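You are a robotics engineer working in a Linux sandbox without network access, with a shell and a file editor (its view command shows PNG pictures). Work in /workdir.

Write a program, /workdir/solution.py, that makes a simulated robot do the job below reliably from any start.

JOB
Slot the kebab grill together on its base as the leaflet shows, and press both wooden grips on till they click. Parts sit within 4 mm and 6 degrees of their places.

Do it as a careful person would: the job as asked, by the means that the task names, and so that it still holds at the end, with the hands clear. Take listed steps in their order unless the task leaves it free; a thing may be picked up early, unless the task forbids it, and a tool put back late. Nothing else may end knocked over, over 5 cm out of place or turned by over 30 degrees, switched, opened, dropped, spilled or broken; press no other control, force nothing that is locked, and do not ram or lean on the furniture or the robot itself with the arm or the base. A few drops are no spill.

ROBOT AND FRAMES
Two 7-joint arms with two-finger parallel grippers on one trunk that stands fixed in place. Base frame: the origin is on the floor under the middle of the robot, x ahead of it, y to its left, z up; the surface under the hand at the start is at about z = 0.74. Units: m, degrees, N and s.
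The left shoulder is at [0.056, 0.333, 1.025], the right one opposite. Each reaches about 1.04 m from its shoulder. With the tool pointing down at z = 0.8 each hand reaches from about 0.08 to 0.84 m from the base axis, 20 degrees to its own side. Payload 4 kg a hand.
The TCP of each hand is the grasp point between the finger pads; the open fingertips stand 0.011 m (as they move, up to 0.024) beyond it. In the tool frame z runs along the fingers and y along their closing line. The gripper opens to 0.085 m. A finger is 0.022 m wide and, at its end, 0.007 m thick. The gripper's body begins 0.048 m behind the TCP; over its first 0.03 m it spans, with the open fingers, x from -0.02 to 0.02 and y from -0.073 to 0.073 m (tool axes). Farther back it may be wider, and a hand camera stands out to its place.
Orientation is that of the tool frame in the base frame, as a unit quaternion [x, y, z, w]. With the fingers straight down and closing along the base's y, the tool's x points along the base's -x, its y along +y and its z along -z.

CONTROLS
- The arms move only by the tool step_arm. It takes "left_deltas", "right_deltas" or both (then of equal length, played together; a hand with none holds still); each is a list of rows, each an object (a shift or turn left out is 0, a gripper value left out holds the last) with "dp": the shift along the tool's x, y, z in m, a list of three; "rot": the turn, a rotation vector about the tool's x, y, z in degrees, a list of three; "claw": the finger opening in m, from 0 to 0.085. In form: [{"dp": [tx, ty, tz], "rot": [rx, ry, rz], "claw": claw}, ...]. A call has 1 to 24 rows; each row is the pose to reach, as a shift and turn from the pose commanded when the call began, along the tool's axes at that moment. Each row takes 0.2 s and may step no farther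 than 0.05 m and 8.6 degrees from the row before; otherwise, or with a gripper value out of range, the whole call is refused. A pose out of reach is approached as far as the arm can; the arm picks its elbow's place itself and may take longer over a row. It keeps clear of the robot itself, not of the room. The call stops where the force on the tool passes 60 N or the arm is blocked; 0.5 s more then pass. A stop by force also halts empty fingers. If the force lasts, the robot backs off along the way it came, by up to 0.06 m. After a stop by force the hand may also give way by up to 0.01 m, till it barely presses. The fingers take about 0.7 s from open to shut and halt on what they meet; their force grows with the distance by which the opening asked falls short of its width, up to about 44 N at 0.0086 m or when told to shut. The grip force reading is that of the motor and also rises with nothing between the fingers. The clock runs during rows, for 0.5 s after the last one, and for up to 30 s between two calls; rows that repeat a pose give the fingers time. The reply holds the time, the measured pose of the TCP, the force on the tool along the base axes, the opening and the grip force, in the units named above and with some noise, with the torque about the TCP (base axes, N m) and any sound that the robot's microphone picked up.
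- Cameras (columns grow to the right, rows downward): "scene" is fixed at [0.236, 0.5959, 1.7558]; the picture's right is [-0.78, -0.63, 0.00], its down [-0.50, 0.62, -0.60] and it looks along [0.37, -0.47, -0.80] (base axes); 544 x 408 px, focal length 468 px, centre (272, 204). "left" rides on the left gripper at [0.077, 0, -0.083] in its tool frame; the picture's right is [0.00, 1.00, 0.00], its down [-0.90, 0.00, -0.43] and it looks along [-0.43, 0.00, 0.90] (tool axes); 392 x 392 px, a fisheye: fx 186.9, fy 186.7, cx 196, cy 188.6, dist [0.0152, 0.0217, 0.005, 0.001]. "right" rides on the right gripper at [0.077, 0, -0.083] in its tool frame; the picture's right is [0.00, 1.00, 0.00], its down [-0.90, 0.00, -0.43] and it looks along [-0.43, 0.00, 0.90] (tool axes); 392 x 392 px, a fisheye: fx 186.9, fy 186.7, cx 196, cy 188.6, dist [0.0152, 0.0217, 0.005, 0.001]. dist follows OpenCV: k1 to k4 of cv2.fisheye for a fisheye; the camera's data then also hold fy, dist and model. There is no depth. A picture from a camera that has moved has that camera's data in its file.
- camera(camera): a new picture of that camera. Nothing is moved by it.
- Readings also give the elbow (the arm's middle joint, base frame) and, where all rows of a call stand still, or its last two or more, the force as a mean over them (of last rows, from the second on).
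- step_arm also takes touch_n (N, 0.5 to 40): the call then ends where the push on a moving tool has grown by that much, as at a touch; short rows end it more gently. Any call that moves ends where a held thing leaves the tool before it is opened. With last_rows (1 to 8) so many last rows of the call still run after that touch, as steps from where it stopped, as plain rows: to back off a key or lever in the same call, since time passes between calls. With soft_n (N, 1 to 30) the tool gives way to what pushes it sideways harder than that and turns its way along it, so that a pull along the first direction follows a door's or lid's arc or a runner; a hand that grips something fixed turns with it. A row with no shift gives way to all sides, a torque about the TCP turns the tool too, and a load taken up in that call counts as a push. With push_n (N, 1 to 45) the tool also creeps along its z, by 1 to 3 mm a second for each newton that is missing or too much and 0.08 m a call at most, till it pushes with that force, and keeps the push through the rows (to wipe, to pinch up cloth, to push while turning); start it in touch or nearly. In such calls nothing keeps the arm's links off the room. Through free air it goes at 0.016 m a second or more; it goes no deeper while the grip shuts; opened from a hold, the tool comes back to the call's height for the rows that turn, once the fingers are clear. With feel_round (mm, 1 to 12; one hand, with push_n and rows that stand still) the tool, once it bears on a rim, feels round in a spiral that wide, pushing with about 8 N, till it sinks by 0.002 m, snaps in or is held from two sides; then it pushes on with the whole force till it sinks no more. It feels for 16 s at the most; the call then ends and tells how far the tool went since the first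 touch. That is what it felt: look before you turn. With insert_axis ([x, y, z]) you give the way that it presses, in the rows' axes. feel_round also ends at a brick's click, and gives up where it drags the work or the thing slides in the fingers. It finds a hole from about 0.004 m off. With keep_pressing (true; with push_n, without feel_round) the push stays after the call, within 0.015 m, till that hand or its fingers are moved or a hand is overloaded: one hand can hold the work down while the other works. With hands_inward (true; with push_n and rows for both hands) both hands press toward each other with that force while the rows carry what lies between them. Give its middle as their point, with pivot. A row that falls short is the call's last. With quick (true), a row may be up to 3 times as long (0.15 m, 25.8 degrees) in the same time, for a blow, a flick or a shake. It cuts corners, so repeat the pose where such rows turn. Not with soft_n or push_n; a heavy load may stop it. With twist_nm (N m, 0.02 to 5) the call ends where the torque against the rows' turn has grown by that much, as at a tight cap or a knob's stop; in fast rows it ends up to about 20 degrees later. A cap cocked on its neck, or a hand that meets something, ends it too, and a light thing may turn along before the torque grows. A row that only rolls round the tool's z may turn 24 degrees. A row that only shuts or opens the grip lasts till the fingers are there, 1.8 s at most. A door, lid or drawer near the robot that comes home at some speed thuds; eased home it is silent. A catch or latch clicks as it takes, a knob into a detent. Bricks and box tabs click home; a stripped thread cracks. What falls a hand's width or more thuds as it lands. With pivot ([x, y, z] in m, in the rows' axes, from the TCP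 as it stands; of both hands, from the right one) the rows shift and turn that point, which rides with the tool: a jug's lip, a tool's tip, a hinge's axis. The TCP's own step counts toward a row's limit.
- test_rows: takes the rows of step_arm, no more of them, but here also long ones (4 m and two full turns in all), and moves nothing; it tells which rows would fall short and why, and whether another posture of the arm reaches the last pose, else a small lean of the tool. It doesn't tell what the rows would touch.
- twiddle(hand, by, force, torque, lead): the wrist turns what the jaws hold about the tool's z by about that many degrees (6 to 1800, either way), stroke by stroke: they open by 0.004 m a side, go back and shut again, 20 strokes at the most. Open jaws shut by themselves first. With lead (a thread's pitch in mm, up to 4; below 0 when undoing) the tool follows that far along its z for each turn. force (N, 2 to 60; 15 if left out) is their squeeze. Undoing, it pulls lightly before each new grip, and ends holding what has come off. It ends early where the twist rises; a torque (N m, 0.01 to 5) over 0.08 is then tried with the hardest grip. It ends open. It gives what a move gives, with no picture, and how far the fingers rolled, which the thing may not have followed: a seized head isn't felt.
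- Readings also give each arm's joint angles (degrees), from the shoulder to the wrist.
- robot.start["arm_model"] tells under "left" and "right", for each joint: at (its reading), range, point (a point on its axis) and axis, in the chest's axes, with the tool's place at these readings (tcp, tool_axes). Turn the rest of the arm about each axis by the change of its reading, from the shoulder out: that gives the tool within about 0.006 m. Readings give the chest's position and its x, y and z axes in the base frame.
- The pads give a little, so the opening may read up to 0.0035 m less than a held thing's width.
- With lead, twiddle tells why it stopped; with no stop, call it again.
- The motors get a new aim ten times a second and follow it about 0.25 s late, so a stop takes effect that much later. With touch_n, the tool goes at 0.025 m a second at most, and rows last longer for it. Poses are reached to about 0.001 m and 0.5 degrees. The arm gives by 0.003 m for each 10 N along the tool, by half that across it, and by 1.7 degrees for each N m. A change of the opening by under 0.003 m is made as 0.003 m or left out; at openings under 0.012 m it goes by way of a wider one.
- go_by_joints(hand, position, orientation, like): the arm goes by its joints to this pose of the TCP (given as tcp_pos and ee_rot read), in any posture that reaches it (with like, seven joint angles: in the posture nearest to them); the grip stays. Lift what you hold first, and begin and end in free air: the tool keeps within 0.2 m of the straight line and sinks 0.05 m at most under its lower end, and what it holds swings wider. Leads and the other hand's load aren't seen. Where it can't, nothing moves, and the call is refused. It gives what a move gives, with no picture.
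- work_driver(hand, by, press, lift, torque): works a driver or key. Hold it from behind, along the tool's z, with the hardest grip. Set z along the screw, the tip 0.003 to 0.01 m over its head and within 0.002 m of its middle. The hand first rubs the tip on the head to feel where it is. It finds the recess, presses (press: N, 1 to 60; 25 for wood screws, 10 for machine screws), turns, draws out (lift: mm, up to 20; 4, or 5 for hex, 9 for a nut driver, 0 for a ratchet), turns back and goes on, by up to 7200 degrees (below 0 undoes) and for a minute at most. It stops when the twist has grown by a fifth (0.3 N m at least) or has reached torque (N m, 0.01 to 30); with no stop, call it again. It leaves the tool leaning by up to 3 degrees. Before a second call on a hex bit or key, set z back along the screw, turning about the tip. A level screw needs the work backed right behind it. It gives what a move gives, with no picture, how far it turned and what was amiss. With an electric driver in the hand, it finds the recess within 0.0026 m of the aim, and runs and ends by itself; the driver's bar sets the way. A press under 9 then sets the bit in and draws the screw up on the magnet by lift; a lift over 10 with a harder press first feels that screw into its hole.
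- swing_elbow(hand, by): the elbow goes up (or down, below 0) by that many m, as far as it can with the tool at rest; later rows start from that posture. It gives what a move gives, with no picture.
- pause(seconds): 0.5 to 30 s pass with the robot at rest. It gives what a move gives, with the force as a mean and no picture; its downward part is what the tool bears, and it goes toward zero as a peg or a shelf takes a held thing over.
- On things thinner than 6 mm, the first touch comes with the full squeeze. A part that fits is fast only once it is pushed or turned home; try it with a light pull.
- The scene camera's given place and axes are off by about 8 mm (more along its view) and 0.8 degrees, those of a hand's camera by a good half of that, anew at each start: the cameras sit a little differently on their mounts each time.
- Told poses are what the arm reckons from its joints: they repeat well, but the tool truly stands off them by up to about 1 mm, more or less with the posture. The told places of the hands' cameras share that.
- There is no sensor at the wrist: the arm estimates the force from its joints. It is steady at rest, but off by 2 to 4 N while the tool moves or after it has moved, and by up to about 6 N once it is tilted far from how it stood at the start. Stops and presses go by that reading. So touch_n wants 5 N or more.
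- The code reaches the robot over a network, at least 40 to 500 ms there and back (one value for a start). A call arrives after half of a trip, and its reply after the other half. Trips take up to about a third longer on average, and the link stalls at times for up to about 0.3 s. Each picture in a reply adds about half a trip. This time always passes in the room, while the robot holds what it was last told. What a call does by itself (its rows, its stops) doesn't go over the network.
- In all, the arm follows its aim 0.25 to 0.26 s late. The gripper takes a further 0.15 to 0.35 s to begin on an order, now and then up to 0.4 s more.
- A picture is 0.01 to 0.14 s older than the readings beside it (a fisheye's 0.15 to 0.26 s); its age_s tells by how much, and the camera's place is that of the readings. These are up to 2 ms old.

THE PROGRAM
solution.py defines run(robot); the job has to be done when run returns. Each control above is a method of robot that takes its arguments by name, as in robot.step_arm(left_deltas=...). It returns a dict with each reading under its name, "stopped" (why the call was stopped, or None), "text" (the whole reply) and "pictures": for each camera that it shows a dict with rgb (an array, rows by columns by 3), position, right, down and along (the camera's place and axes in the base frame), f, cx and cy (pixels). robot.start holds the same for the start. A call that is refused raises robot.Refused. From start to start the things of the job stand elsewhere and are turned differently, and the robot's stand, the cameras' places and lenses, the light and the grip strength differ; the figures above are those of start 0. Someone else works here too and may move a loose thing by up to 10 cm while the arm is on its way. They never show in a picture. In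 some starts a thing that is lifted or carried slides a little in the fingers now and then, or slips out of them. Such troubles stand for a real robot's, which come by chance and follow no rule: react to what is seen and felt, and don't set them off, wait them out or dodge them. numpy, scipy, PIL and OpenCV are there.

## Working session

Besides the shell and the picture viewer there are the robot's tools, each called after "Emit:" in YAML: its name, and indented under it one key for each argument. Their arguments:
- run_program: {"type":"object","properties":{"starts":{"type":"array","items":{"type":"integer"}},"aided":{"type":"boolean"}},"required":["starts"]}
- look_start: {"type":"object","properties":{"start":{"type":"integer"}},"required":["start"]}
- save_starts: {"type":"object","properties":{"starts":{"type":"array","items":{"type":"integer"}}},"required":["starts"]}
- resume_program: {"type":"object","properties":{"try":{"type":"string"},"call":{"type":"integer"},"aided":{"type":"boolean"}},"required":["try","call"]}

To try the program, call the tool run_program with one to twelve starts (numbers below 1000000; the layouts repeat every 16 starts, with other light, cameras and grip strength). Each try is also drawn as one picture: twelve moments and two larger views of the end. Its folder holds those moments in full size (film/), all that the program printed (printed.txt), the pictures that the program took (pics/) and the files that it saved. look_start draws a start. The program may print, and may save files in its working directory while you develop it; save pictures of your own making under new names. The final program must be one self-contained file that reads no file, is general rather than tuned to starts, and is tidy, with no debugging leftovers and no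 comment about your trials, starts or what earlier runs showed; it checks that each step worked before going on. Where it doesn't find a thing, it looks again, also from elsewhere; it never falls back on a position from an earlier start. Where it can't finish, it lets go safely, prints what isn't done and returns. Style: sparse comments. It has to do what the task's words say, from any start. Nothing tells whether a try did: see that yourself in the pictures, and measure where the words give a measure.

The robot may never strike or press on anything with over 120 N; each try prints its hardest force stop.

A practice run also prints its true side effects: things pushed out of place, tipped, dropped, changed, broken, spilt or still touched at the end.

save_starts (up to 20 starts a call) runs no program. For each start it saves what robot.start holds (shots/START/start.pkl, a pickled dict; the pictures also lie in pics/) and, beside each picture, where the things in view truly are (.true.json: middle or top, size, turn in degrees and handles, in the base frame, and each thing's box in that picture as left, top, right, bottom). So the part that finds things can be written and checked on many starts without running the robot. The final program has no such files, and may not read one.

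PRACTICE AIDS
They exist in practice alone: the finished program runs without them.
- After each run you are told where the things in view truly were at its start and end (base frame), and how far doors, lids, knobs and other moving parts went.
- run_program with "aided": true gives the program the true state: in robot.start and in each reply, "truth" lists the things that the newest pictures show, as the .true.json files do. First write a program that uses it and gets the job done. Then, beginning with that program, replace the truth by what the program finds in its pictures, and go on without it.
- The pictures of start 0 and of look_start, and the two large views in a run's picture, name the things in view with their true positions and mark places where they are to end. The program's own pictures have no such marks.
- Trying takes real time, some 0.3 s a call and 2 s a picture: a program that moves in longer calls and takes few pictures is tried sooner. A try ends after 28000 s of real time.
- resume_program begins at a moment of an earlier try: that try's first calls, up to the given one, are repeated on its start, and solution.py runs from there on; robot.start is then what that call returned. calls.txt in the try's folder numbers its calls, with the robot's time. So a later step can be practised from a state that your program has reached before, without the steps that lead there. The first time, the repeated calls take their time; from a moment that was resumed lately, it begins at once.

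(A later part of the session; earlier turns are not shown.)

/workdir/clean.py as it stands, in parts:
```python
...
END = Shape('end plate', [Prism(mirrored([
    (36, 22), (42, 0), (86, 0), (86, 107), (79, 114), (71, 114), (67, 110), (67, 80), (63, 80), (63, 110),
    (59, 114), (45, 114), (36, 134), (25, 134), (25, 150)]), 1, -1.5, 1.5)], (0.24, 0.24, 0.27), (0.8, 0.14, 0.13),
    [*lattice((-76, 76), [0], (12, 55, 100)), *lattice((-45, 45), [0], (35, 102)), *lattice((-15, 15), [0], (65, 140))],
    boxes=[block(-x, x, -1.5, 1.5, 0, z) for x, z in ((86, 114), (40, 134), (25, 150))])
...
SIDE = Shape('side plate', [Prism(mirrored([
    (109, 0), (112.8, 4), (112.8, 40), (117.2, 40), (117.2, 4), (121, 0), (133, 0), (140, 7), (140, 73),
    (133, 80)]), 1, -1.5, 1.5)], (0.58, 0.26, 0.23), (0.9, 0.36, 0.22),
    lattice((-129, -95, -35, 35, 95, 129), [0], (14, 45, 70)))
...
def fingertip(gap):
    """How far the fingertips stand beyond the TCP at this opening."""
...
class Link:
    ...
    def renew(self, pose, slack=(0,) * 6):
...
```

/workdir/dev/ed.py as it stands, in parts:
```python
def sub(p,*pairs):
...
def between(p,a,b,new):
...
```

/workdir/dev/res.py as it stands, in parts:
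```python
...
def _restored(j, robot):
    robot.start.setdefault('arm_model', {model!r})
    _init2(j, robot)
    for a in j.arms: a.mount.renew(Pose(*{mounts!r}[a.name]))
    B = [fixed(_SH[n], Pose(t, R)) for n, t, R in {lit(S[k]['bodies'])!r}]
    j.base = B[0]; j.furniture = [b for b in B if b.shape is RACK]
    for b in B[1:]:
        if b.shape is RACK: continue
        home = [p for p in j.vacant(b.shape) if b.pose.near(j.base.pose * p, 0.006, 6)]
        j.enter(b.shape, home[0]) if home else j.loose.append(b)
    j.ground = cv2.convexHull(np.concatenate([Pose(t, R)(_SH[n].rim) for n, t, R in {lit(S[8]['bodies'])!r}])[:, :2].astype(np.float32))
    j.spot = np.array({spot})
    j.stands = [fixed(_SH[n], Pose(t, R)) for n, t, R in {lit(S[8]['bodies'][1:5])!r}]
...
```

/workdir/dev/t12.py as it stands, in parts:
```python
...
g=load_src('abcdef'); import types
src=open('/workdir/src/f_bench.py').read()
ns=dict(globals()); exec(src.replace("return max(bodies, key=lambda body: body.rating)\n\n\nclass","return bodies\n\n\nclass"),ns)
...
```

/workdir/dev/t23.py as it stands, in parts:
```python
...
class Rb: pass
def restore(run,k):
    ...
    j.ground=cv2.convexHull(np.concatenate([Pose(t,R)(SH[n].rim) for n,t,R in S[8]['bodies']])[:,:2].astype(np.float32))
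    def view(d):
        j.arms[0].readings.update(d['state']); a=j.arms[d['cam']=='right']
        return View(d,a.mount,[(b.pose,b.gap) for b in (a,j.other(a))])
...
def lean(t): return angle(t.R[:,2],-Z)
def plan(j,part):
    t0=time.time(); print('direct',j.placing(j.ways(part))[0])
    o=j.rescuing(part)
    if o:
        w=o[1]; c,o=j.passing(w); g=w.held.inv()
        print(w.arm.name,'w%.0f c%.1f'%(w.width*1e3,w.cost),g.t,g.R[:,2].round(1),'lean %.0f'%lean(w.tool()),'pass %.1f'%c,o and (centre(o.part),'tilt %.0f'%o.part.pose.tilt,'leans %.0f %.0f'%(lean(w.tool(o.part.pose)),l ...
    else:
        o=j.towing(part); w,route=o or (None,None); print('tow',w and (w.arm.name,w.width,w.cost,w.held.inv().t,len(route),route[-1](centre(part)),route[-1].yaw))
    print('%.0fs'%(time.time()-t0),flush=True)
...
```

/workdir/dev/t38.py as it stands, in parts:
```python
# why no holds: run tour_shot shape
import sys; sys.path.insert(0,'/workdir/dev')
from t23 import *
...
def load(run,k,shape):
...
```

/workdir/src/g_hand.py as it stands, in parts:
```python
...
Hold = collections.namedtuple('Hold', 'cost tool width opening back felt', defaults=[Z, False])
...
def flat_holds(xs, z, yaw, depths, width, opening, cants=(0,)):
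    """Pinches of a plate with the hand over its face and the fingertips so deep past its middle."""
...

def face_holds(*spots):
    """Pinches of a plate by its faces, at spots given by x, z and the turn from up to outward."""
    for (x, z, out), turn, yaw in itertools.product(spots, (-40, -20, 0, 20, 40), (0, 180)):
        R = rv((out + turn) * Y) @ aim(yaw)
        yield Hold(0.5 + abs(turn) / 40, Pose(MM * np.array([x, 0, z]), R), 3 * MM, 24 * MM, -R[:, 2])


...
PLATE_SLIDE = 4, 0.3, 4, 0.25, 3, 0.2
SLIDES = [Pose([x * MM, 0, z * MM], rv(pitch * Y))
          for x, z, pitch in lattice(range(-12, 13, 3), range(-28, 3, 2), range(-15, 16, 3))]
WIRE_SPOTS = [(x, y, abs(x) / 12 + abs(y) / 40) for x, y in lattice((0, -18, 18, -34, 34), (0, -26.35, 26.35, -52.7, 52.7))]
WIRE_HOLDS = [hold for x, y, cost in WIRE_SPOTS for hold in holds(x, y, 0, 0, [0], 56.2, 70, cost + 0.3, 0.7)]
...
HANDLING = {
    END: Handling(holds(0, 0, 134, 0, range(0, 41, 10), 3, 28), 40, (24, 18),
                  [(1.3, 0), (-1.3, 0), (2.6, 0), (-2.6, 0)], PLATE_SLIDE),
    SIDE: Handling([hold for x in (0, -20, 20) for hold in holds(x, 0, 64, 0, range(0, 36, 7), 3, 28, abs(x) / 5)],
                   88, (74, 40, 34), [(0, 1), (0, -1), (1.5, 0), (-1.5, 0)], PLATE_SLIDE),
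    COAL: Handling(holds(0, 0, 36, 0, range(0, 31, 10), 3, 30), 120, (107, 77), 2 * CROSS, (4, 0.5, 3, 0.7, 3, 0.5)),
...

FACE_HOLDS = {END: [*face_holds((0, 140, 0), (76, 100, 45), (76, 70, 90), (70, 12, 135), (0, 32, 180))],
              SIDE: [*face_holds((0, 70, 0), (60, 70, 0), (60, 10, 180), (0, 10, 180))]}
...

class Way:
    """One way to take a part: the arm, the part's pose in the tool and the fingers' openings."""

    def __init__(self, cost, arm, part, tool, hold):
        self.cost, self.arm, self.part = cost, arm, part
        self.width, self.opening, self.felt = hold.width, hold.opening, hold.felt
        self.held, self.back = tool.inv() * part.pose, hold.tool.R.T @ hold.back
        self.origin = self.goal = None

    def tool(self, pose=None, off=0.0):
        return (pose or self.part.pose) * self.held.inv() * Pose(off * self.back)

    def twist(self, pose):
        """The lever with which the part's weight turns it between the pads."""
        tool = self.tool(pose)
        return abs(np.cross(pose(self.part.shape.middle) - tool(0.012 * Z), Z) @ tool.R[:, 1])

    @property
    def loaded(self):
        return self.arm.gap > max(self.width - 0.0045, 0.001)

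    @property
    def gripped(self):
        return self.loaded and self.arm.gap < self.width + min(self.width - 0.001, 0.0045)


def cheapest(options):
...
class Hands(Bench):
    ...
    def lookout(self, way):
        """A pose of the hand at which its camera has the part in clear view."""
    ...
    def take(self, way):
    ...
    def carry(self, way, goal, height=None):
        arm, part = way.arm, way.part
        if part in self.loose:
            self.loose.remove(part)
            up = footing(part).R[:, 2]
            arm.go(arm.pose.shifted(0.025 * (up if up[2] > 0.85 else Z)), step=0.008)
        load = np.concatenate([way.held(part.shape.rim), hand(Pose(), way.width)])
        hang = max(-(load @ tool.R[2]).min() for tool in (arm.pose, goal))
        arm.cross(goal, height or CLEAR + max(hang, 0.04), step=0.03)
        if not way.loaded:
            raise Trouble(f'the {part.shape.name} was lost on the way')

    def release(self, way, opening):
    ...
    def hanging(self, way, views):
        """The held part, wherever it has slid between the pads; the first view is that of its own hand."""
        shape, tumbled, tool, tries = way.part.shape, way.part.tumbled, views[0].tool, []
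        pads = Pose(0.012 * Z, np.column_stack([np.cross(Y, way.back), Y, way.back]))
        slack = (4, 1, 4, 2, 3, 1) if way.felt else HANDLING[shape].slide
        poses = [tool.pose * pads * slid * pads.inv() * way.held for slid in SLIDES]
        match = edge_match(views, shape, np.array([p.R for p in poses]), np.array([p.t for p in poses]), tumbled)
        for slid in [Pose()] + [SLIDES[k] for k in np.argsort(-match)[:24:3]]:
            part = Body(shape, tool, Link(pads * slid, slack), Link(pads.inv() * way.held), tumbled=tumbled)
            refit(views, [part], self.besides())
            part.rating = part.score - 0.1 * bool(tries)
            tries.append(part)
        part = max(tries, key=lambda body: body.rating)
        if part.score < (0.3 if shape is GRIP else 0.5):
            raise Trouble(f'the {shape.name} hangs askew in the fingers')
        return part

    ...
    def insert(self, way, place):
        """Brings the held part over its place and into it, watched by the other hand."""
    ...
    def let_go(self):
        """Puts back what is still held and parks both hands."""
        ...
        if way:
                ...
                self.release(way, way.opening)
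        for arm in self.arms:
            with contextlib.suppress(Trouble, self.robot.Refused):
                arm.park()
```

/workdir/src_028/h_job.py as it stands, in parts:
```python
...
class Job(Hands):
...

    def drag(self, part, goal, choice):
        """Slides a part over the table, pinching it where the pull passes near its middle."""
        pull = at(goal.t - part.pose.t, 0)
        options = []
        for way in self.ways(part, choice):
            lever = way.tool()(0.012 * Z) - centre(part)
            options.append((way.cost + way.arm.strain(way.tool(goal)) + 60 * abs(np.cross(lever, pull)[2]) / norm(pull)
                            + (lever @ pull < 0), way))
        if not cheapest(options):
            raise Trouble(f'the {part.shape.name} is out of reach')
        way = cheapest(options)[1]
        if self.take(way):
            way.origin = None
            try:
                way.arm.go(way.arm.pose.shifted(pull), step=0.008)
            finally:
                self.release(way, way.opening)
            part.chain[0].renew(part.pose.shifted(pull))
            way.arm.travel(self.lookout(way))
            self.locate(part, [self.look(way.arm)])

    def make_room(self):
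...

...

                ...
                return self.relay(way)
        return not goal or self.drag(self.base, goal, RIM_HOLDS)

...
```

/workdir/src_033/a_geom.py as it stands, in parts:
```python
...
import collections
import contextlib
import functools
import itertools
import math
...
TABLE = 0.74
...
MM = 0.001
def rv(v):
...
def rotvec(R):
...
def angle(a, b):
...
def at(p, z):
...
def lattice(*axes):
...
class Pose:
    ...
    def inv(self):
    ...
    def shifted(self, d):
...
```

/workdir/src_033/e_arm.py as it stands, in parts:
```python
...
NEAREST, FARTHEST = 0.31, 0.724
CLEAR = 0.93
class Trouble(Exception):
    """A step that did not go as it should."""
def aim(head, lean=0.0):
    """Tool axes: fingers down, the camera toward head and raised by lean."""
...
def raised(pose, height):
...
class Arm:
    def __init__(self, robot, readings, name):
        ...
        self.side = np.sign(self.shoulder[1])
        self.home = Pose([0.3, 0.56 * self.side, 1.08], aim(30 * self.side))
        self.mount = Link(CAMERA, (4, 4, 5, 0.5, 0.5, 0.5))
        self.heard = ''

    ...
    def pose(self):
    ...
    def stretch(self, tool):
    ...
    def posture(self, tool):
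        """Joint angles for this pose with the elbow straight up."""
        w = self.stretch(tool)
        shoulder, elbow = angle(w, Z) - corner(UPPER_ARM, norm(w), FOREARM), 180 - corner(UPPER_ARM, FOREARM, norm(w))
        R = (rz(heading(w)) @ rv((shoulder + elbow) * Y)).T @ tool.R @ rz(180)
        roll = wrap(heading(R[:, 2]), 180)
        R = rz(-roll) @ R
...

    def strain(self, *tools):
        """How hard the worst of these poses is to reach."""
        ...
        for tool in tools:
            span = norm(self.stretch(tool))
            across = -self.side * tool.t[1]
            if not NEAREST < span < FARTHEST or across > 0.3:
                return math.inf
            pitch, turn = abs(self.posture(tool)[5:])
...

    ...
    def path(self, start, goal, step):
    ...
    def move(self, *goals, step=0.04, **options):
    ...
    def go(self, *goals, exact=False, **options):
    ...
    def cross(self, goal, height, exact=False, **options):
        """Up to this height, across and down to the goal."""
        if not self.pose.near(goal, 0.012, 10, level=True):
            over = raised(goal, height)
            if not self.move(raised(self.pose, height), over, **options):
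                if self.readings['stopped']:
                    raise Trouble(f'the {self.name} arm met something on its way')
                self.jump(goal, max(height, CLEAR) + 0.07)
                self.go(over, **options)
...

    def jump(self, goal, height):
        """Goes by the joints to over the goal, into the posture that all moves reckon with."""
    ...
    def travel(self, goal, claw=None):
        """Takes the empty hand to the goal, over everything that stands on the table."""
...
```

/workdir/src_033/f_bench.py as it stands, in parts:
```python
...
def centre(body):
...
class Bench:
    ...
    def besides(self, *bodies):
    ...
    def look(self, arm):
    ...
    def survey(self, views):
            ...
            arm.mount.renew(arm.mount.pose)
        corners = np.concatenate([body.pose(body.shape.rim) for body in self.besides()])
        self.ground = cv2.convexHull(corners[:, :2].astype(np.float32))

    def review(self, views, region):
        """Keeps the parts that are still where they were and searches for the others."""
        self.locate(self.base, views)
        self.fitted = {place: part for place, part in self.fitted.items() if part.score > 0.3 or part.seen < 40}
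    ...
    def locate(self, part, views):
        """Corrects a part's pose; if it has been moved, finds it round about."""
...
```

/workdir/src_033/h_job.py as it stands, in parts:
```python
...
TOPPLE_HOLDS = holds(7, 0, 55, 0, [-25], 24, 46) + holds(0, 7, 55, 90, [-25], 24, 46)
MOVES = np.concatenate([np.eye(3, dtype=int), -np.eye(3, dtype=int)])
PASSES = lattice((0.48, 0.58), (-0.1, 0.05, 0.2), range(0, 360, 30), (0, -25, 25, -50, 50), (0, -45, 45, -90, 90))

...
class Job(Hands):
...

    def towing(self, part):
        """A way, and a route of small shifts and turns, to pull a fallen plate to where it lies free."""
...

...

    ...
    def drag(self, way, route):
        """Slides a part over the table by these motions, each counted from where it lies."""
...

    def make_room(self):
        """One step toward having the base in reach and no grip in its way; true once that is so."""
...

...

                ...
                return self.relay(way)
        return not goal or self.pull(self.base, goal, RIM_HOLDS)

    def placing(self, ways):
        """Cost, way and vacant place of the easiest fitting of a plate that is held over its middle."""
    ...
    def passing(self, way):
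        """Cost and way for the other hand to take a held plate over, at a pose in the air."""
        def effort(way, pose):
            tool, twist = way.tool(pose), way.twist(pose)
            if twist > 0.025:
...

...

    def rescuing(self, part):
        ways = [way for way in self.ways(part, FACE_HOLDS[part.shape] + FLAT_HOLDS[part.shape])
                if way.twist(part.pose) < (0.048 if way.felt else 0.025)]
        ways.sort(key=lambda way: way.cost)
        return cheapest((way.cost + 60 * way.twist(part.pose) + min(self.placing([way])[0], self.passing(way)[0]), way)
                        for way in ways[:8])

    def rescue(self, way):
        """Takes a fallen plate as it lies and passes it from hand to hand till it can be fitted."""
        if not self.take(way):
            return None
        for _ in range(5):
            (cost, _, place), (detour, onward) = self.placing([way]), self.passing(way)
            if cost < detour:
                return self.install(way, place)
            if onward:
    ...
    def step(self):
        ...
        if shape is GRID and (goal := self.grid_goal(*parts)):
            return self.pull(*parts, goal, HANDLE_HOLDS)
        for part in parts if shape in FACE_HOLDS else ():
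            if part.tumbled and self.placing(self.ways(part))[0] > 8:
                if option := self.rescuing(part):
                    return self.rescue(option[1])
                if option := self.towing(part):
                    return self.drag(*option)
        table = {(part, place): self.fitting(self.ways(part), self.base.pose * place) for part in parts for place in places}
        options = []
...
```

```bash
cd /workdir; export OMP_NUM_THREADS=1; cp -r src src_034; cat > /tmp/e.py <<'EOF'
import sys; sys.path.insert(0,'/workdir/dev')
from ed import *
sub('src/a_geom.py',("import contextlib\n","import contextlib\nimport copy\n"))
sub('src/e_arm.py',("""        self.home = Pose([0.3, 0.56 * self.side, 1.08], aim(30 * self.side))
""","""        self.home = Pose([0.28, 0.52 * self.side, 1.08], aim(30 * self.side))
        self.bound = math.inf  # how far out to its own side the wrist may go
"""),("""            span = norm(self.stretch(tool))
            across = -self.side * tool.t[1]
            if not NEAREST < span < FARTHEST or across > 0.3:
""","""            w = self.stretch(tool)
            span, across = norm(w), -self.side * tool.t[1]
            if not NEAREST < span < FARTHEST or across > 0.3 or self.side * (self.shoulder + w)[1] > self.bound:
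"""),("""            over = raised(goal, height)
            if not self.move(raised(self.pose, height), over, **options):
""","""            over = raised(goal, height)
            if angle(self.pose.R[:, 2], goal.R[:, 2]) > 50:
                self.jump(goal, max(height, CLEAR) + 0.03)
            if not self.move(raised(self.pose, height), over, **options):
"""))
sub('src/f_bench.py',("""        for arm in self.arms:
            arm.mount.renew(arm.mount.pose)
        corners = np.concatenate([body.pose(body.shape.rim) for body in self.besides()])
        self.ground = cv2.convexHull(corners[:, :2].astype(np.float32))
""","""        corners = np.concatenate([body.pose(body.shape.rim) for body in self.besides()])
        self.ground = cv2.convexHull(corners[:, :2].astype(np.float32))
        for arm in self.arms:
            arm.mount.renew(arm.mount.pose)
            arm.bound = (arm.side * corners[:, 1]).max() + 0.15
"""))
between('src/g_hand.py','def face_holds','CROSS =','''def face_holds(shape, *spots):
    """Pinches of a plate by its faces, at spots given by x, z and the turn from up to outward."""
    for (x, z, out), turn, yaw in itertools.product(spots, (-40, -20, 0, 20, 40), (0, 180)):
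        tool = Pose(MM * np.array([x, 0, z]), rv((out + turn) * Y) @ aim(yaw))
        yield Hold(15 * norm(tool.t - shape.middle) + abs(turn) / 40, tool, 3 * MM, 24 * MM, -tool.R[:, 2])


''')
between('src/g_hand.py','FACE_HOLDS = {','class Way','''FACE_HOLDS = {END: [*face_holds(END, (0, 140, 0), (76, 100, 45), (76, 70, 90), (76, 40, 90), (70, 12, 135), (0, 32, 180))],
              SIDE: [*face_holds(SIDE, (0, 70, 0), (60, 70, 0), (100, 70, 0), (132, 68, 45), (132, 40, 90),
                                 (60, 10, 180), (0, 10, 180))]}
FLAT_HOLDS = {END: [*flat_holds((-40, 40), 41, 0, [-2], 3, 20), *flat_holds([0], 142, 90, (1.5, 7, 13), 50, 70)],
              SIDE: [*flat_holds((-20, 20, -45, 45, -70, 70, -95, 95), 40, 0, (2.5, 7, 13), 80, 85, (0, -10, 10, -20, 20))]}


''')
sub('src/g_hand.py',("""SLIDES = [Pose([x * MM, 0, z * MM], rv(pitch * Y))
          for x, z, pitch in lattice(range(-12, 13, 3), range(-28, 3, 2), range(-15, 16, 3))]
""","""SLIDES, SWINGS = ([Pose([x * MM, 0, z * MM], rv(pitch * Y)) for x, z, pitch in lattice(*spans)] for spans in (
    (range(-12, 13, 3), range(-28, 3, 2), range(-15, 16, 3)), ((-6, 0, 6), (-12, -6, 0, 6), range(0, 360, 4))))
"""),("""        self.origin = self.goal = None
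""","""        depth = fingertip(hold.width) - 0.004 if hold.felt else 0.012
        self.pads = Pose(depth * Z, np.column_stack([np.cross(Y, self.back), Y, self.back]))
        self.origin = self.goal = None
"""),("""        return abs(np.cross(pose(self.part.shape.middle) - tool(0.012 * Z), Z) @ tool.R[:, 1])
""","""        return np.cross(pose(self.part.shape.middle) - tool(self.pads.t), -Z) @ tool.R[:, 1]

    def lifted(self):
        \"\"\"The same hold once the part has swung as far as its weight takes it.\"\"\"
        way, tool = copy.copy(self), self.tool()
        braced = self.felt and self.width < 0.01
        if abs(self.twist(self.part.pose)) > (0.048 if braced else 0.028):
            while abs(twist := way.twist(tool * way.held)) > 0.012:
                way.held = way.pads * Pose(R=rv(math.copysign(2, twist) * Y)) * way.pads.inv() * way.held
        return way
"""),("""            arm.go(arm.pose.shifted(0.025 * (up if up[2] > 0.85 else Z)), step=0.008)
""","""            swing = max(TABLE - (arm.pose * way.held)(part.shape.rim)[:, 2].min(), 0)
            arm.go(arm.pose.shifted(0.025 * (up if up[2] > 0.85 else Z) + swing * Z), step=0.008)
"""),("""        shape, tumbled, tool, tries = way.part.shape, way.part.tumbled, views[0].tool, []
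        pads = Pose(0.012 * Z, np.column_stack([np.cross(Y, way.back), Y, way.back]))
        slack = (4, 1, 4, 2, 3, 1) if way.felt else HANDLING[shape].slide
        poses = [tool.pose * pads * slid * pads.inv() * way.held for slid in SLIDES]
""","""        shape, tumbled, pads, tool, tries = way.part.shape, way.part.tumbled, way.pads, views[0].tool, []
        slack = (4, 1, 4, 2, 3, 1) if way.felt else HANDLING[shape].slide
        slides = SLIDES + SWINGS * (tumbled and shape in FACE_HOLDS)
        poses = [tool.pose * pads * slid * pads.inv() * way.held for slid in slides]
"""),("[SLIDES[k] for k in","[slides[k] for k in"))
between('src/h_job.py','    def towing(self','    def make_room','''    def drag(self, part, goal, choice):
        """Slides a part straight to the goal, pinching it where the pull passes near its middle."""
        pull, options = at(goal.t - part.pose.t, 0), []
        for way in self.ways(part, choice):
            lever = way.tool()(way.pads.t) - centre(part)
            options.append((way.cost + way.arm.strain(way.tool(goal)) + 60 * abs(np.cross(lever, pull)[2]) / norm(pull)
                            + (lever @ pull < 0), way))
        if not cheapest(options):
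            raise Trouble(f'the {part.shape.name} is out of reach')
        _, way = cheapest(options)
        if self.take(way):
            arm, start = way.arm, way.arm.pose
            try:
                arm.go(start.shifted(pull), step=0.008, touch_n=40)
            finally:
                part.chain[0].renew(arm.pose * start.inv() * part.pose)
                self.release(way, way.opening)
            arm.travel(self.lookout(way))
            self.locate(part, [self.look(arm)])

''')
between('src/h_job.py','    def rescuing(self','        for _ in range(5):','''    def rescuing(self, part):
        """The way to take a fallen plate that leads to its place most easily."""
        ways = list(self.ways(part, FACE_HOLDS[part.shape] + FLAT_HOLDS[part.shape]))
        for way in ways:
            way.cost += 60 * abs(way.twist(part.pose)) + 3 * (way.lifted().held is not way.held)
        return cheapest((way.cost + min(self.placing([way.lifted()])[0], self.passing(way.lifted())[0]), way)
                        for way in sorted(ways, key=lambda way: way.cost)[:10])

    def rescue(self, way):
        """Takes a fallen plate as it lies and passes it from hand to hand till it can be fitted."""
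        if not self.take(way):
            return None
        way.held = way.lifted().held
        way.origin = way.origin.shifted(max(TABLE - (way.origin * way.held)(way.part.shape.rim)[:, 2].min(), 0) * Z)
''')
sub('src/h_job.py',("return not goal or self.pull(","return not goal or self.drag("),("return self.pull(*parts","return self.drag(*parts"),
("tool, twist = way.tool(pose), way.twist(pose)","tool, twist = way.tool(pose), abs(way.twist(pose))"),
("""            if part.tumbled and self.placing(self.ways(part))[0] > 8:
                if option := self.rescuing(part):
                    return self.rescue(option[1])
                if option := self.towing(part):
                    return self.drag(*option)
""","""            if part.tumbled and self.placing(self.ways(part))[0] > 8 and (option := self.rescuing(part)):
                return self.rescue(option[1])
"""),("MOVES = np.concatenate([np.eye(3, dtype=int), -np.eye(3, dtype=int)])\n",""))
sub('dev/t23.py',("""        w=o[1]; c,o=j.passing(w); g=w.held.inv()
""","""        w0=o[1]; w=w0.lifted(); c,o=j.passing(w); g=w0.held.inv(); print('swing %.0f'%norm(rotvec(w.held.R.T@w0.held.R)),'lean %.0f'%lean(w0.tool()),'place %.1f'%j.placing([w])[0],end=' ')
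"""),("""        o=j.towing(part); w,route=o or (None,None); print('tow',w and (w.arm.name,w.width,w.cost,w.held.inv().t,len(route),route[-1](centre(part)),route[-1].yaw))""","        print('NO PLAN')"),
("    def view(d):","    for a in j.arms: a.bound=(a.side*j.ground[:,0,1]).max()+0.15\n    def view(d):"))
sub('dev/res.py',("    j.spot =","    for a in j.arms: a.bound = (a.side * j.ground[:, 0, 1]).max() + 0.15\n    j.spot ="))
EOF
python3 /tmp/e.py; ./mk.sh; cat > dev/t40.py <<'EOF'
import sys; sys.path.insert(0,'/workdir/dev')
from t38 import *
CASES=[('034_start10',21),('034_start10',54),('034_start0',60),('034_start3',58),('034_start2',42),('034_start2',16),('029_start0',33),('029_start1',26),('029_start2',44),('029_start3',41),('019_start10',10),('028_start12',41),('034_start7',18),('034_start7',58),('034_start8',10),('034_start0',29)]
for run,k in CASES[int(sys.argv[1])::2]:
    j,P=load(run,k,None)
    for p in P: print('==',run,k,p.shape.name,centre(p),'tilt %.0f'%p.pose.tilt,end=' '); plan(j,p)
EOF
python3 dev/t40.py 0 > /tmp/o1 2>&1 & python3 dev/t40.py 1 > /tmp/o2 2>&1; wait; cat /tmp/o1 /tmp/o2 | grep -v found | sed 's/array//g'
```

```text
1748 clean.py
== 034_start10 21 end plate [0.639 0.292 0.781] tilt 63 direct inf
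swing 62 lean 27 place 6.9 left w50 c6.9 [-0.     0.008  0.142] [-0. -1. -0.] lean 35 pass 23.1 (([ 0.48 , -0.1  ,  1.016]), 'tilt 90', 'leans 90 0', ([-0.076,  0.   ,  0.07 ]), ([ 1., -0., -0.]), 'place inf')
10s
== 034_start0 60 side plate [0.589 0.327 0.782] tilt 39 direct inf
NO PLAN
4s
== 034_start2 42 end plate [0.666 0.41  0.797] tilt 51 direct inf
swing 36 lean 11 place 11.3 left w50 c11.3 [-0.    -0.023  0.155] [ 0.   0.9 -0.5] lean 28 pass 23.1 (([ 0.48 , -0.1  ,  1.016]), 'tilt 90', 'leans 90 0', ([-0.076,  0.   ,  0.07 ]), ([ 1., -0., -0.]), 'place inf')
7s
== 034_start2 42 end plate [0.82  0.44  0.749] tilt 95 direct inf
swing 0 lean 30 place inf left w3 c7.7 [0.057 0.029 0.041] [-0.5 -0.9 -0. ] lean 30 pass 6.7 (([ 0.48 , -0.1  ,  1.005]), 'tilt 0', 'leans 90 0', ([0.   , 0.   , 0.134]), ([ 0.,  0., -1.]), 'place 0.0')
9s
== 029_start0 33 end plate [0.829 0.384 0.747] tilt 95 direct inf
swing 78 lean 25 place 12.6 left w50 c12.6 [-0.     0.023  0.129] [-0.  -0.9  0.5] lean 53 pass 23.1 (([ 0.48 , -0.1  ,  1.016]), 'tilt 90', 'leans 90 0', ([-0.076,  0.   ,  0.07 ]), ([ 1., -0., -0.]), 'place inf')
2s
== 029_start2 44 side plate [0.619 0.136 0.758] tilt 64 direct inf
swing 82 lean 16 place inf left w79 c10.3 [-0.045 -0.004  0.041] [ 0.   1.  -0.2] lean 82 pass 6.9 (([ 0.48 , -0.1  ,  1.052]), 'tilt 45', 'leans 44 45', ([0.   , 0.   , 0.064]), ([ 0.,  0., -1.]), 'place 0.0')
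14s
== 019_start10 10 end plate [0.707 0.236 0.762] tilt 75 direct inf
swing 62 lean 0 place 12.4 left w50 c12.4 [-0.     0.022  0.148] [ 0.  -1.  -0.3] lean 62 pass 23.1 (([ 0.48 , -0.1  ,  1.016]), 'tilt 90', 'leans 90 0', ([0.076, 0.   , 0.07 ]), ([-1.,  0., -0.]), 'place inf')
4s
== 034_start7 18 end plate [ 0.471 -0.127  0.765] tilt 91 direct inf
swing 0 lean 15 place inf left w3 c2.4 [-0.04   0.027  0.041] [ 0. -1. -0.] lean 15 pass 6.7 (([ 0.48 , -0.1  ,  1.005]), 'tilt 0', 'leans 90 0', ([0.   , 0.   , 0.134]), ([ 0.,  0., -1.]), 'place 0.0')
19s
== 034_start8 10 end plate [0.453 0.134 0.828] tilt 1 direct inf
NO PLAN
1s
== 034_start8 10 end plate [0.453 0.134 0.828] tilt 1 direct inf
NO PLAN
1s
== 034_start8 10 end plate [0.453 0.134 0.828] tilt 1 direct inf
NO PLAN
1s
== 034_start10 54 end plate [0.639 0.292 0.78 ] tilt 63 direct inf
swing 62 lean 27 place 6.9 left w50 c6.9 [0.    0.008 0.142] [-0. -1. -0.] lean 35 pass 23.1 (([ 0.48 , -0.1  ,  1.016]), 'tilt 90', 'leans 90 0', ([-0.076,  0.   ,  0.07 ]), ([ 1., -0., -0.]), 'place inf')
12s
== 034_start3 58 end plate [0.665 0.21  0.802] tilt 57 direct inf
swing 44 lean 20 place 11.6 left w50 c11.3 [-0.    -0.022  0.148] [ 0.   1.  -0.3] lean 27 pass 23.1 (([ 0.48 , -0.1  ,  1.016]), 'tilt 90', 'leans 90 0', ([-0.076,  0.   ,  0.07 ]), ([ 1., -0., -0.]), 'place inf')
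3s
== 034_start2 16 end plate [0.815 0.368 0.764] tilt 74 direct inf
swing 60 lean 1 place 13.4 left w50 c13.4 [ 0.    -0.022  0.148] [ 0.   1.  -0.3] lean 59 pass 23.1 (([ 0.48 , -0.1  ,  1.016]), 'tilt 90', 'leans 90 0', ([-0.076,  0.   ,  0.07 ]), ([ 1., -0., -0.]), 'place inf')
4s
== 029_start1 26 side plate [0.454 0.215 0.758] tilt 64 direct inf
swing 82 lean 16 place inf right w79 c11.2 [-0.045  0.004  0.041] [-0.  -1.  -0.2] lean 82 pass 6.9 (([ 0.48 , -0.1  ,  1.052]), 'tilt 45', 'leans 44 45', ([0.   , 0.   , 0.064]), ([ 0.,  0., -1.]), 'place 0.0')
18s
== 029_start3 41 side plate [0.57  0.152 0.759] tilt 62 direct inf
swing 0 lean 64 place inf left w3 c3.1 [ 0.06 -0.    0.07] [-0.3  0.  -0.9] lean 64 pass 9.1 (([ 0.58, -0.1 ,  1.01]), 'tilt 63', 'leans 54 74', ([0.  , 0.  , 0.07]), ([ 0.34,  0.  , -0.94]), 'place 1.0')
21s
== 028_start12 41 side plate [0.405 0.188 0.748] tilt 79 direct inf
swing 0 lean 11 place inf left w80 c3.5 [ 0.02  -0.011  0.04 ] [0. 1. 0.] lean 11 pass 13.3 (([ 0.48 , -0.1  ,  1.042]), 'tilt 50', 'leans 65 34', ([-0.024,  0.   ,  0.064]), ([ 0.36,  0.  , -0.93]), 'place 5.0')
33s
== 034_start7 58 side plate [0.505 0.081 0.741] tilt 88 direct inf
swing 74 lean 2 place inf left w80 c7.8 [ 0.045 -0.011  0.04 ] [ 0.  1. -0.] lean 74 pass 6.4 (([0.48 , 0.05 , 1.052]), 'tilt 45', 'leans 47 45', ([0.   , 0.   , 0.064]), ([ 0.,  0., -1.]), 'place 0.0')
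24s
== 034_start0 29 end plate [0.75  0.135 0.769] tilt 109 direct inf
swing 0 lean 30 place inf left w3 c5.1 [-0.048 -0.029  0.041] [ 0.3  1.  -0. ] lean 30 pass 9.4 (([ 0.48 , -0.1  ,  1.005]), 'tilt 0', 'leans 90 40', ([ 0.  , -0.  ,  0.14]), ([-0.64,  0.  , -0.77]), 'place 2.0')
16s
```

```bash
cd /workdir && ls && wc -l src/*.py && cat mk.sh && ls runs | tail -20
```

```text
clean.py
dev
mk.sh
pics
runs
shots
solution.py
src
src_017
src_018
src_019
src_025
src_028
src_033
src_034
start0
v
   87 src/a_geom.py
  142 src/b_shapes.py
  219 src/c_sight.py
  164 src/d_search.py
  198 src/e_arm.py
  243 src/f_bench.py
  367 src/g_hand.py
  322 src/h_job.py
 1742 total
#!/bin/bash
cd /workdir
for f in src/[a-y]*.py; do python3 -c "import sys;print(open('$f').read().strip()+'\n\n')"; done | python3 -c "import sys;print(sys.stdin.read().rstrip())" > clean.py
if [ "$1" = final ]; then cp clean.py solution.py; else cat clean.py dev/z_log.py > solution.py; fi
python3 -c "import ast;ast.parse(open('solution.py').read())"; wc -l clean.py
033_start36
033_start37
033_start38
033_start39
033_start40
033_start41
033_start42
033_start43
034_start0
034_start1
034_start10
034_start11
034_start13
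034_start2
034_start3
034_start4
034_start5
034_start6
034_start7
034_start8
```

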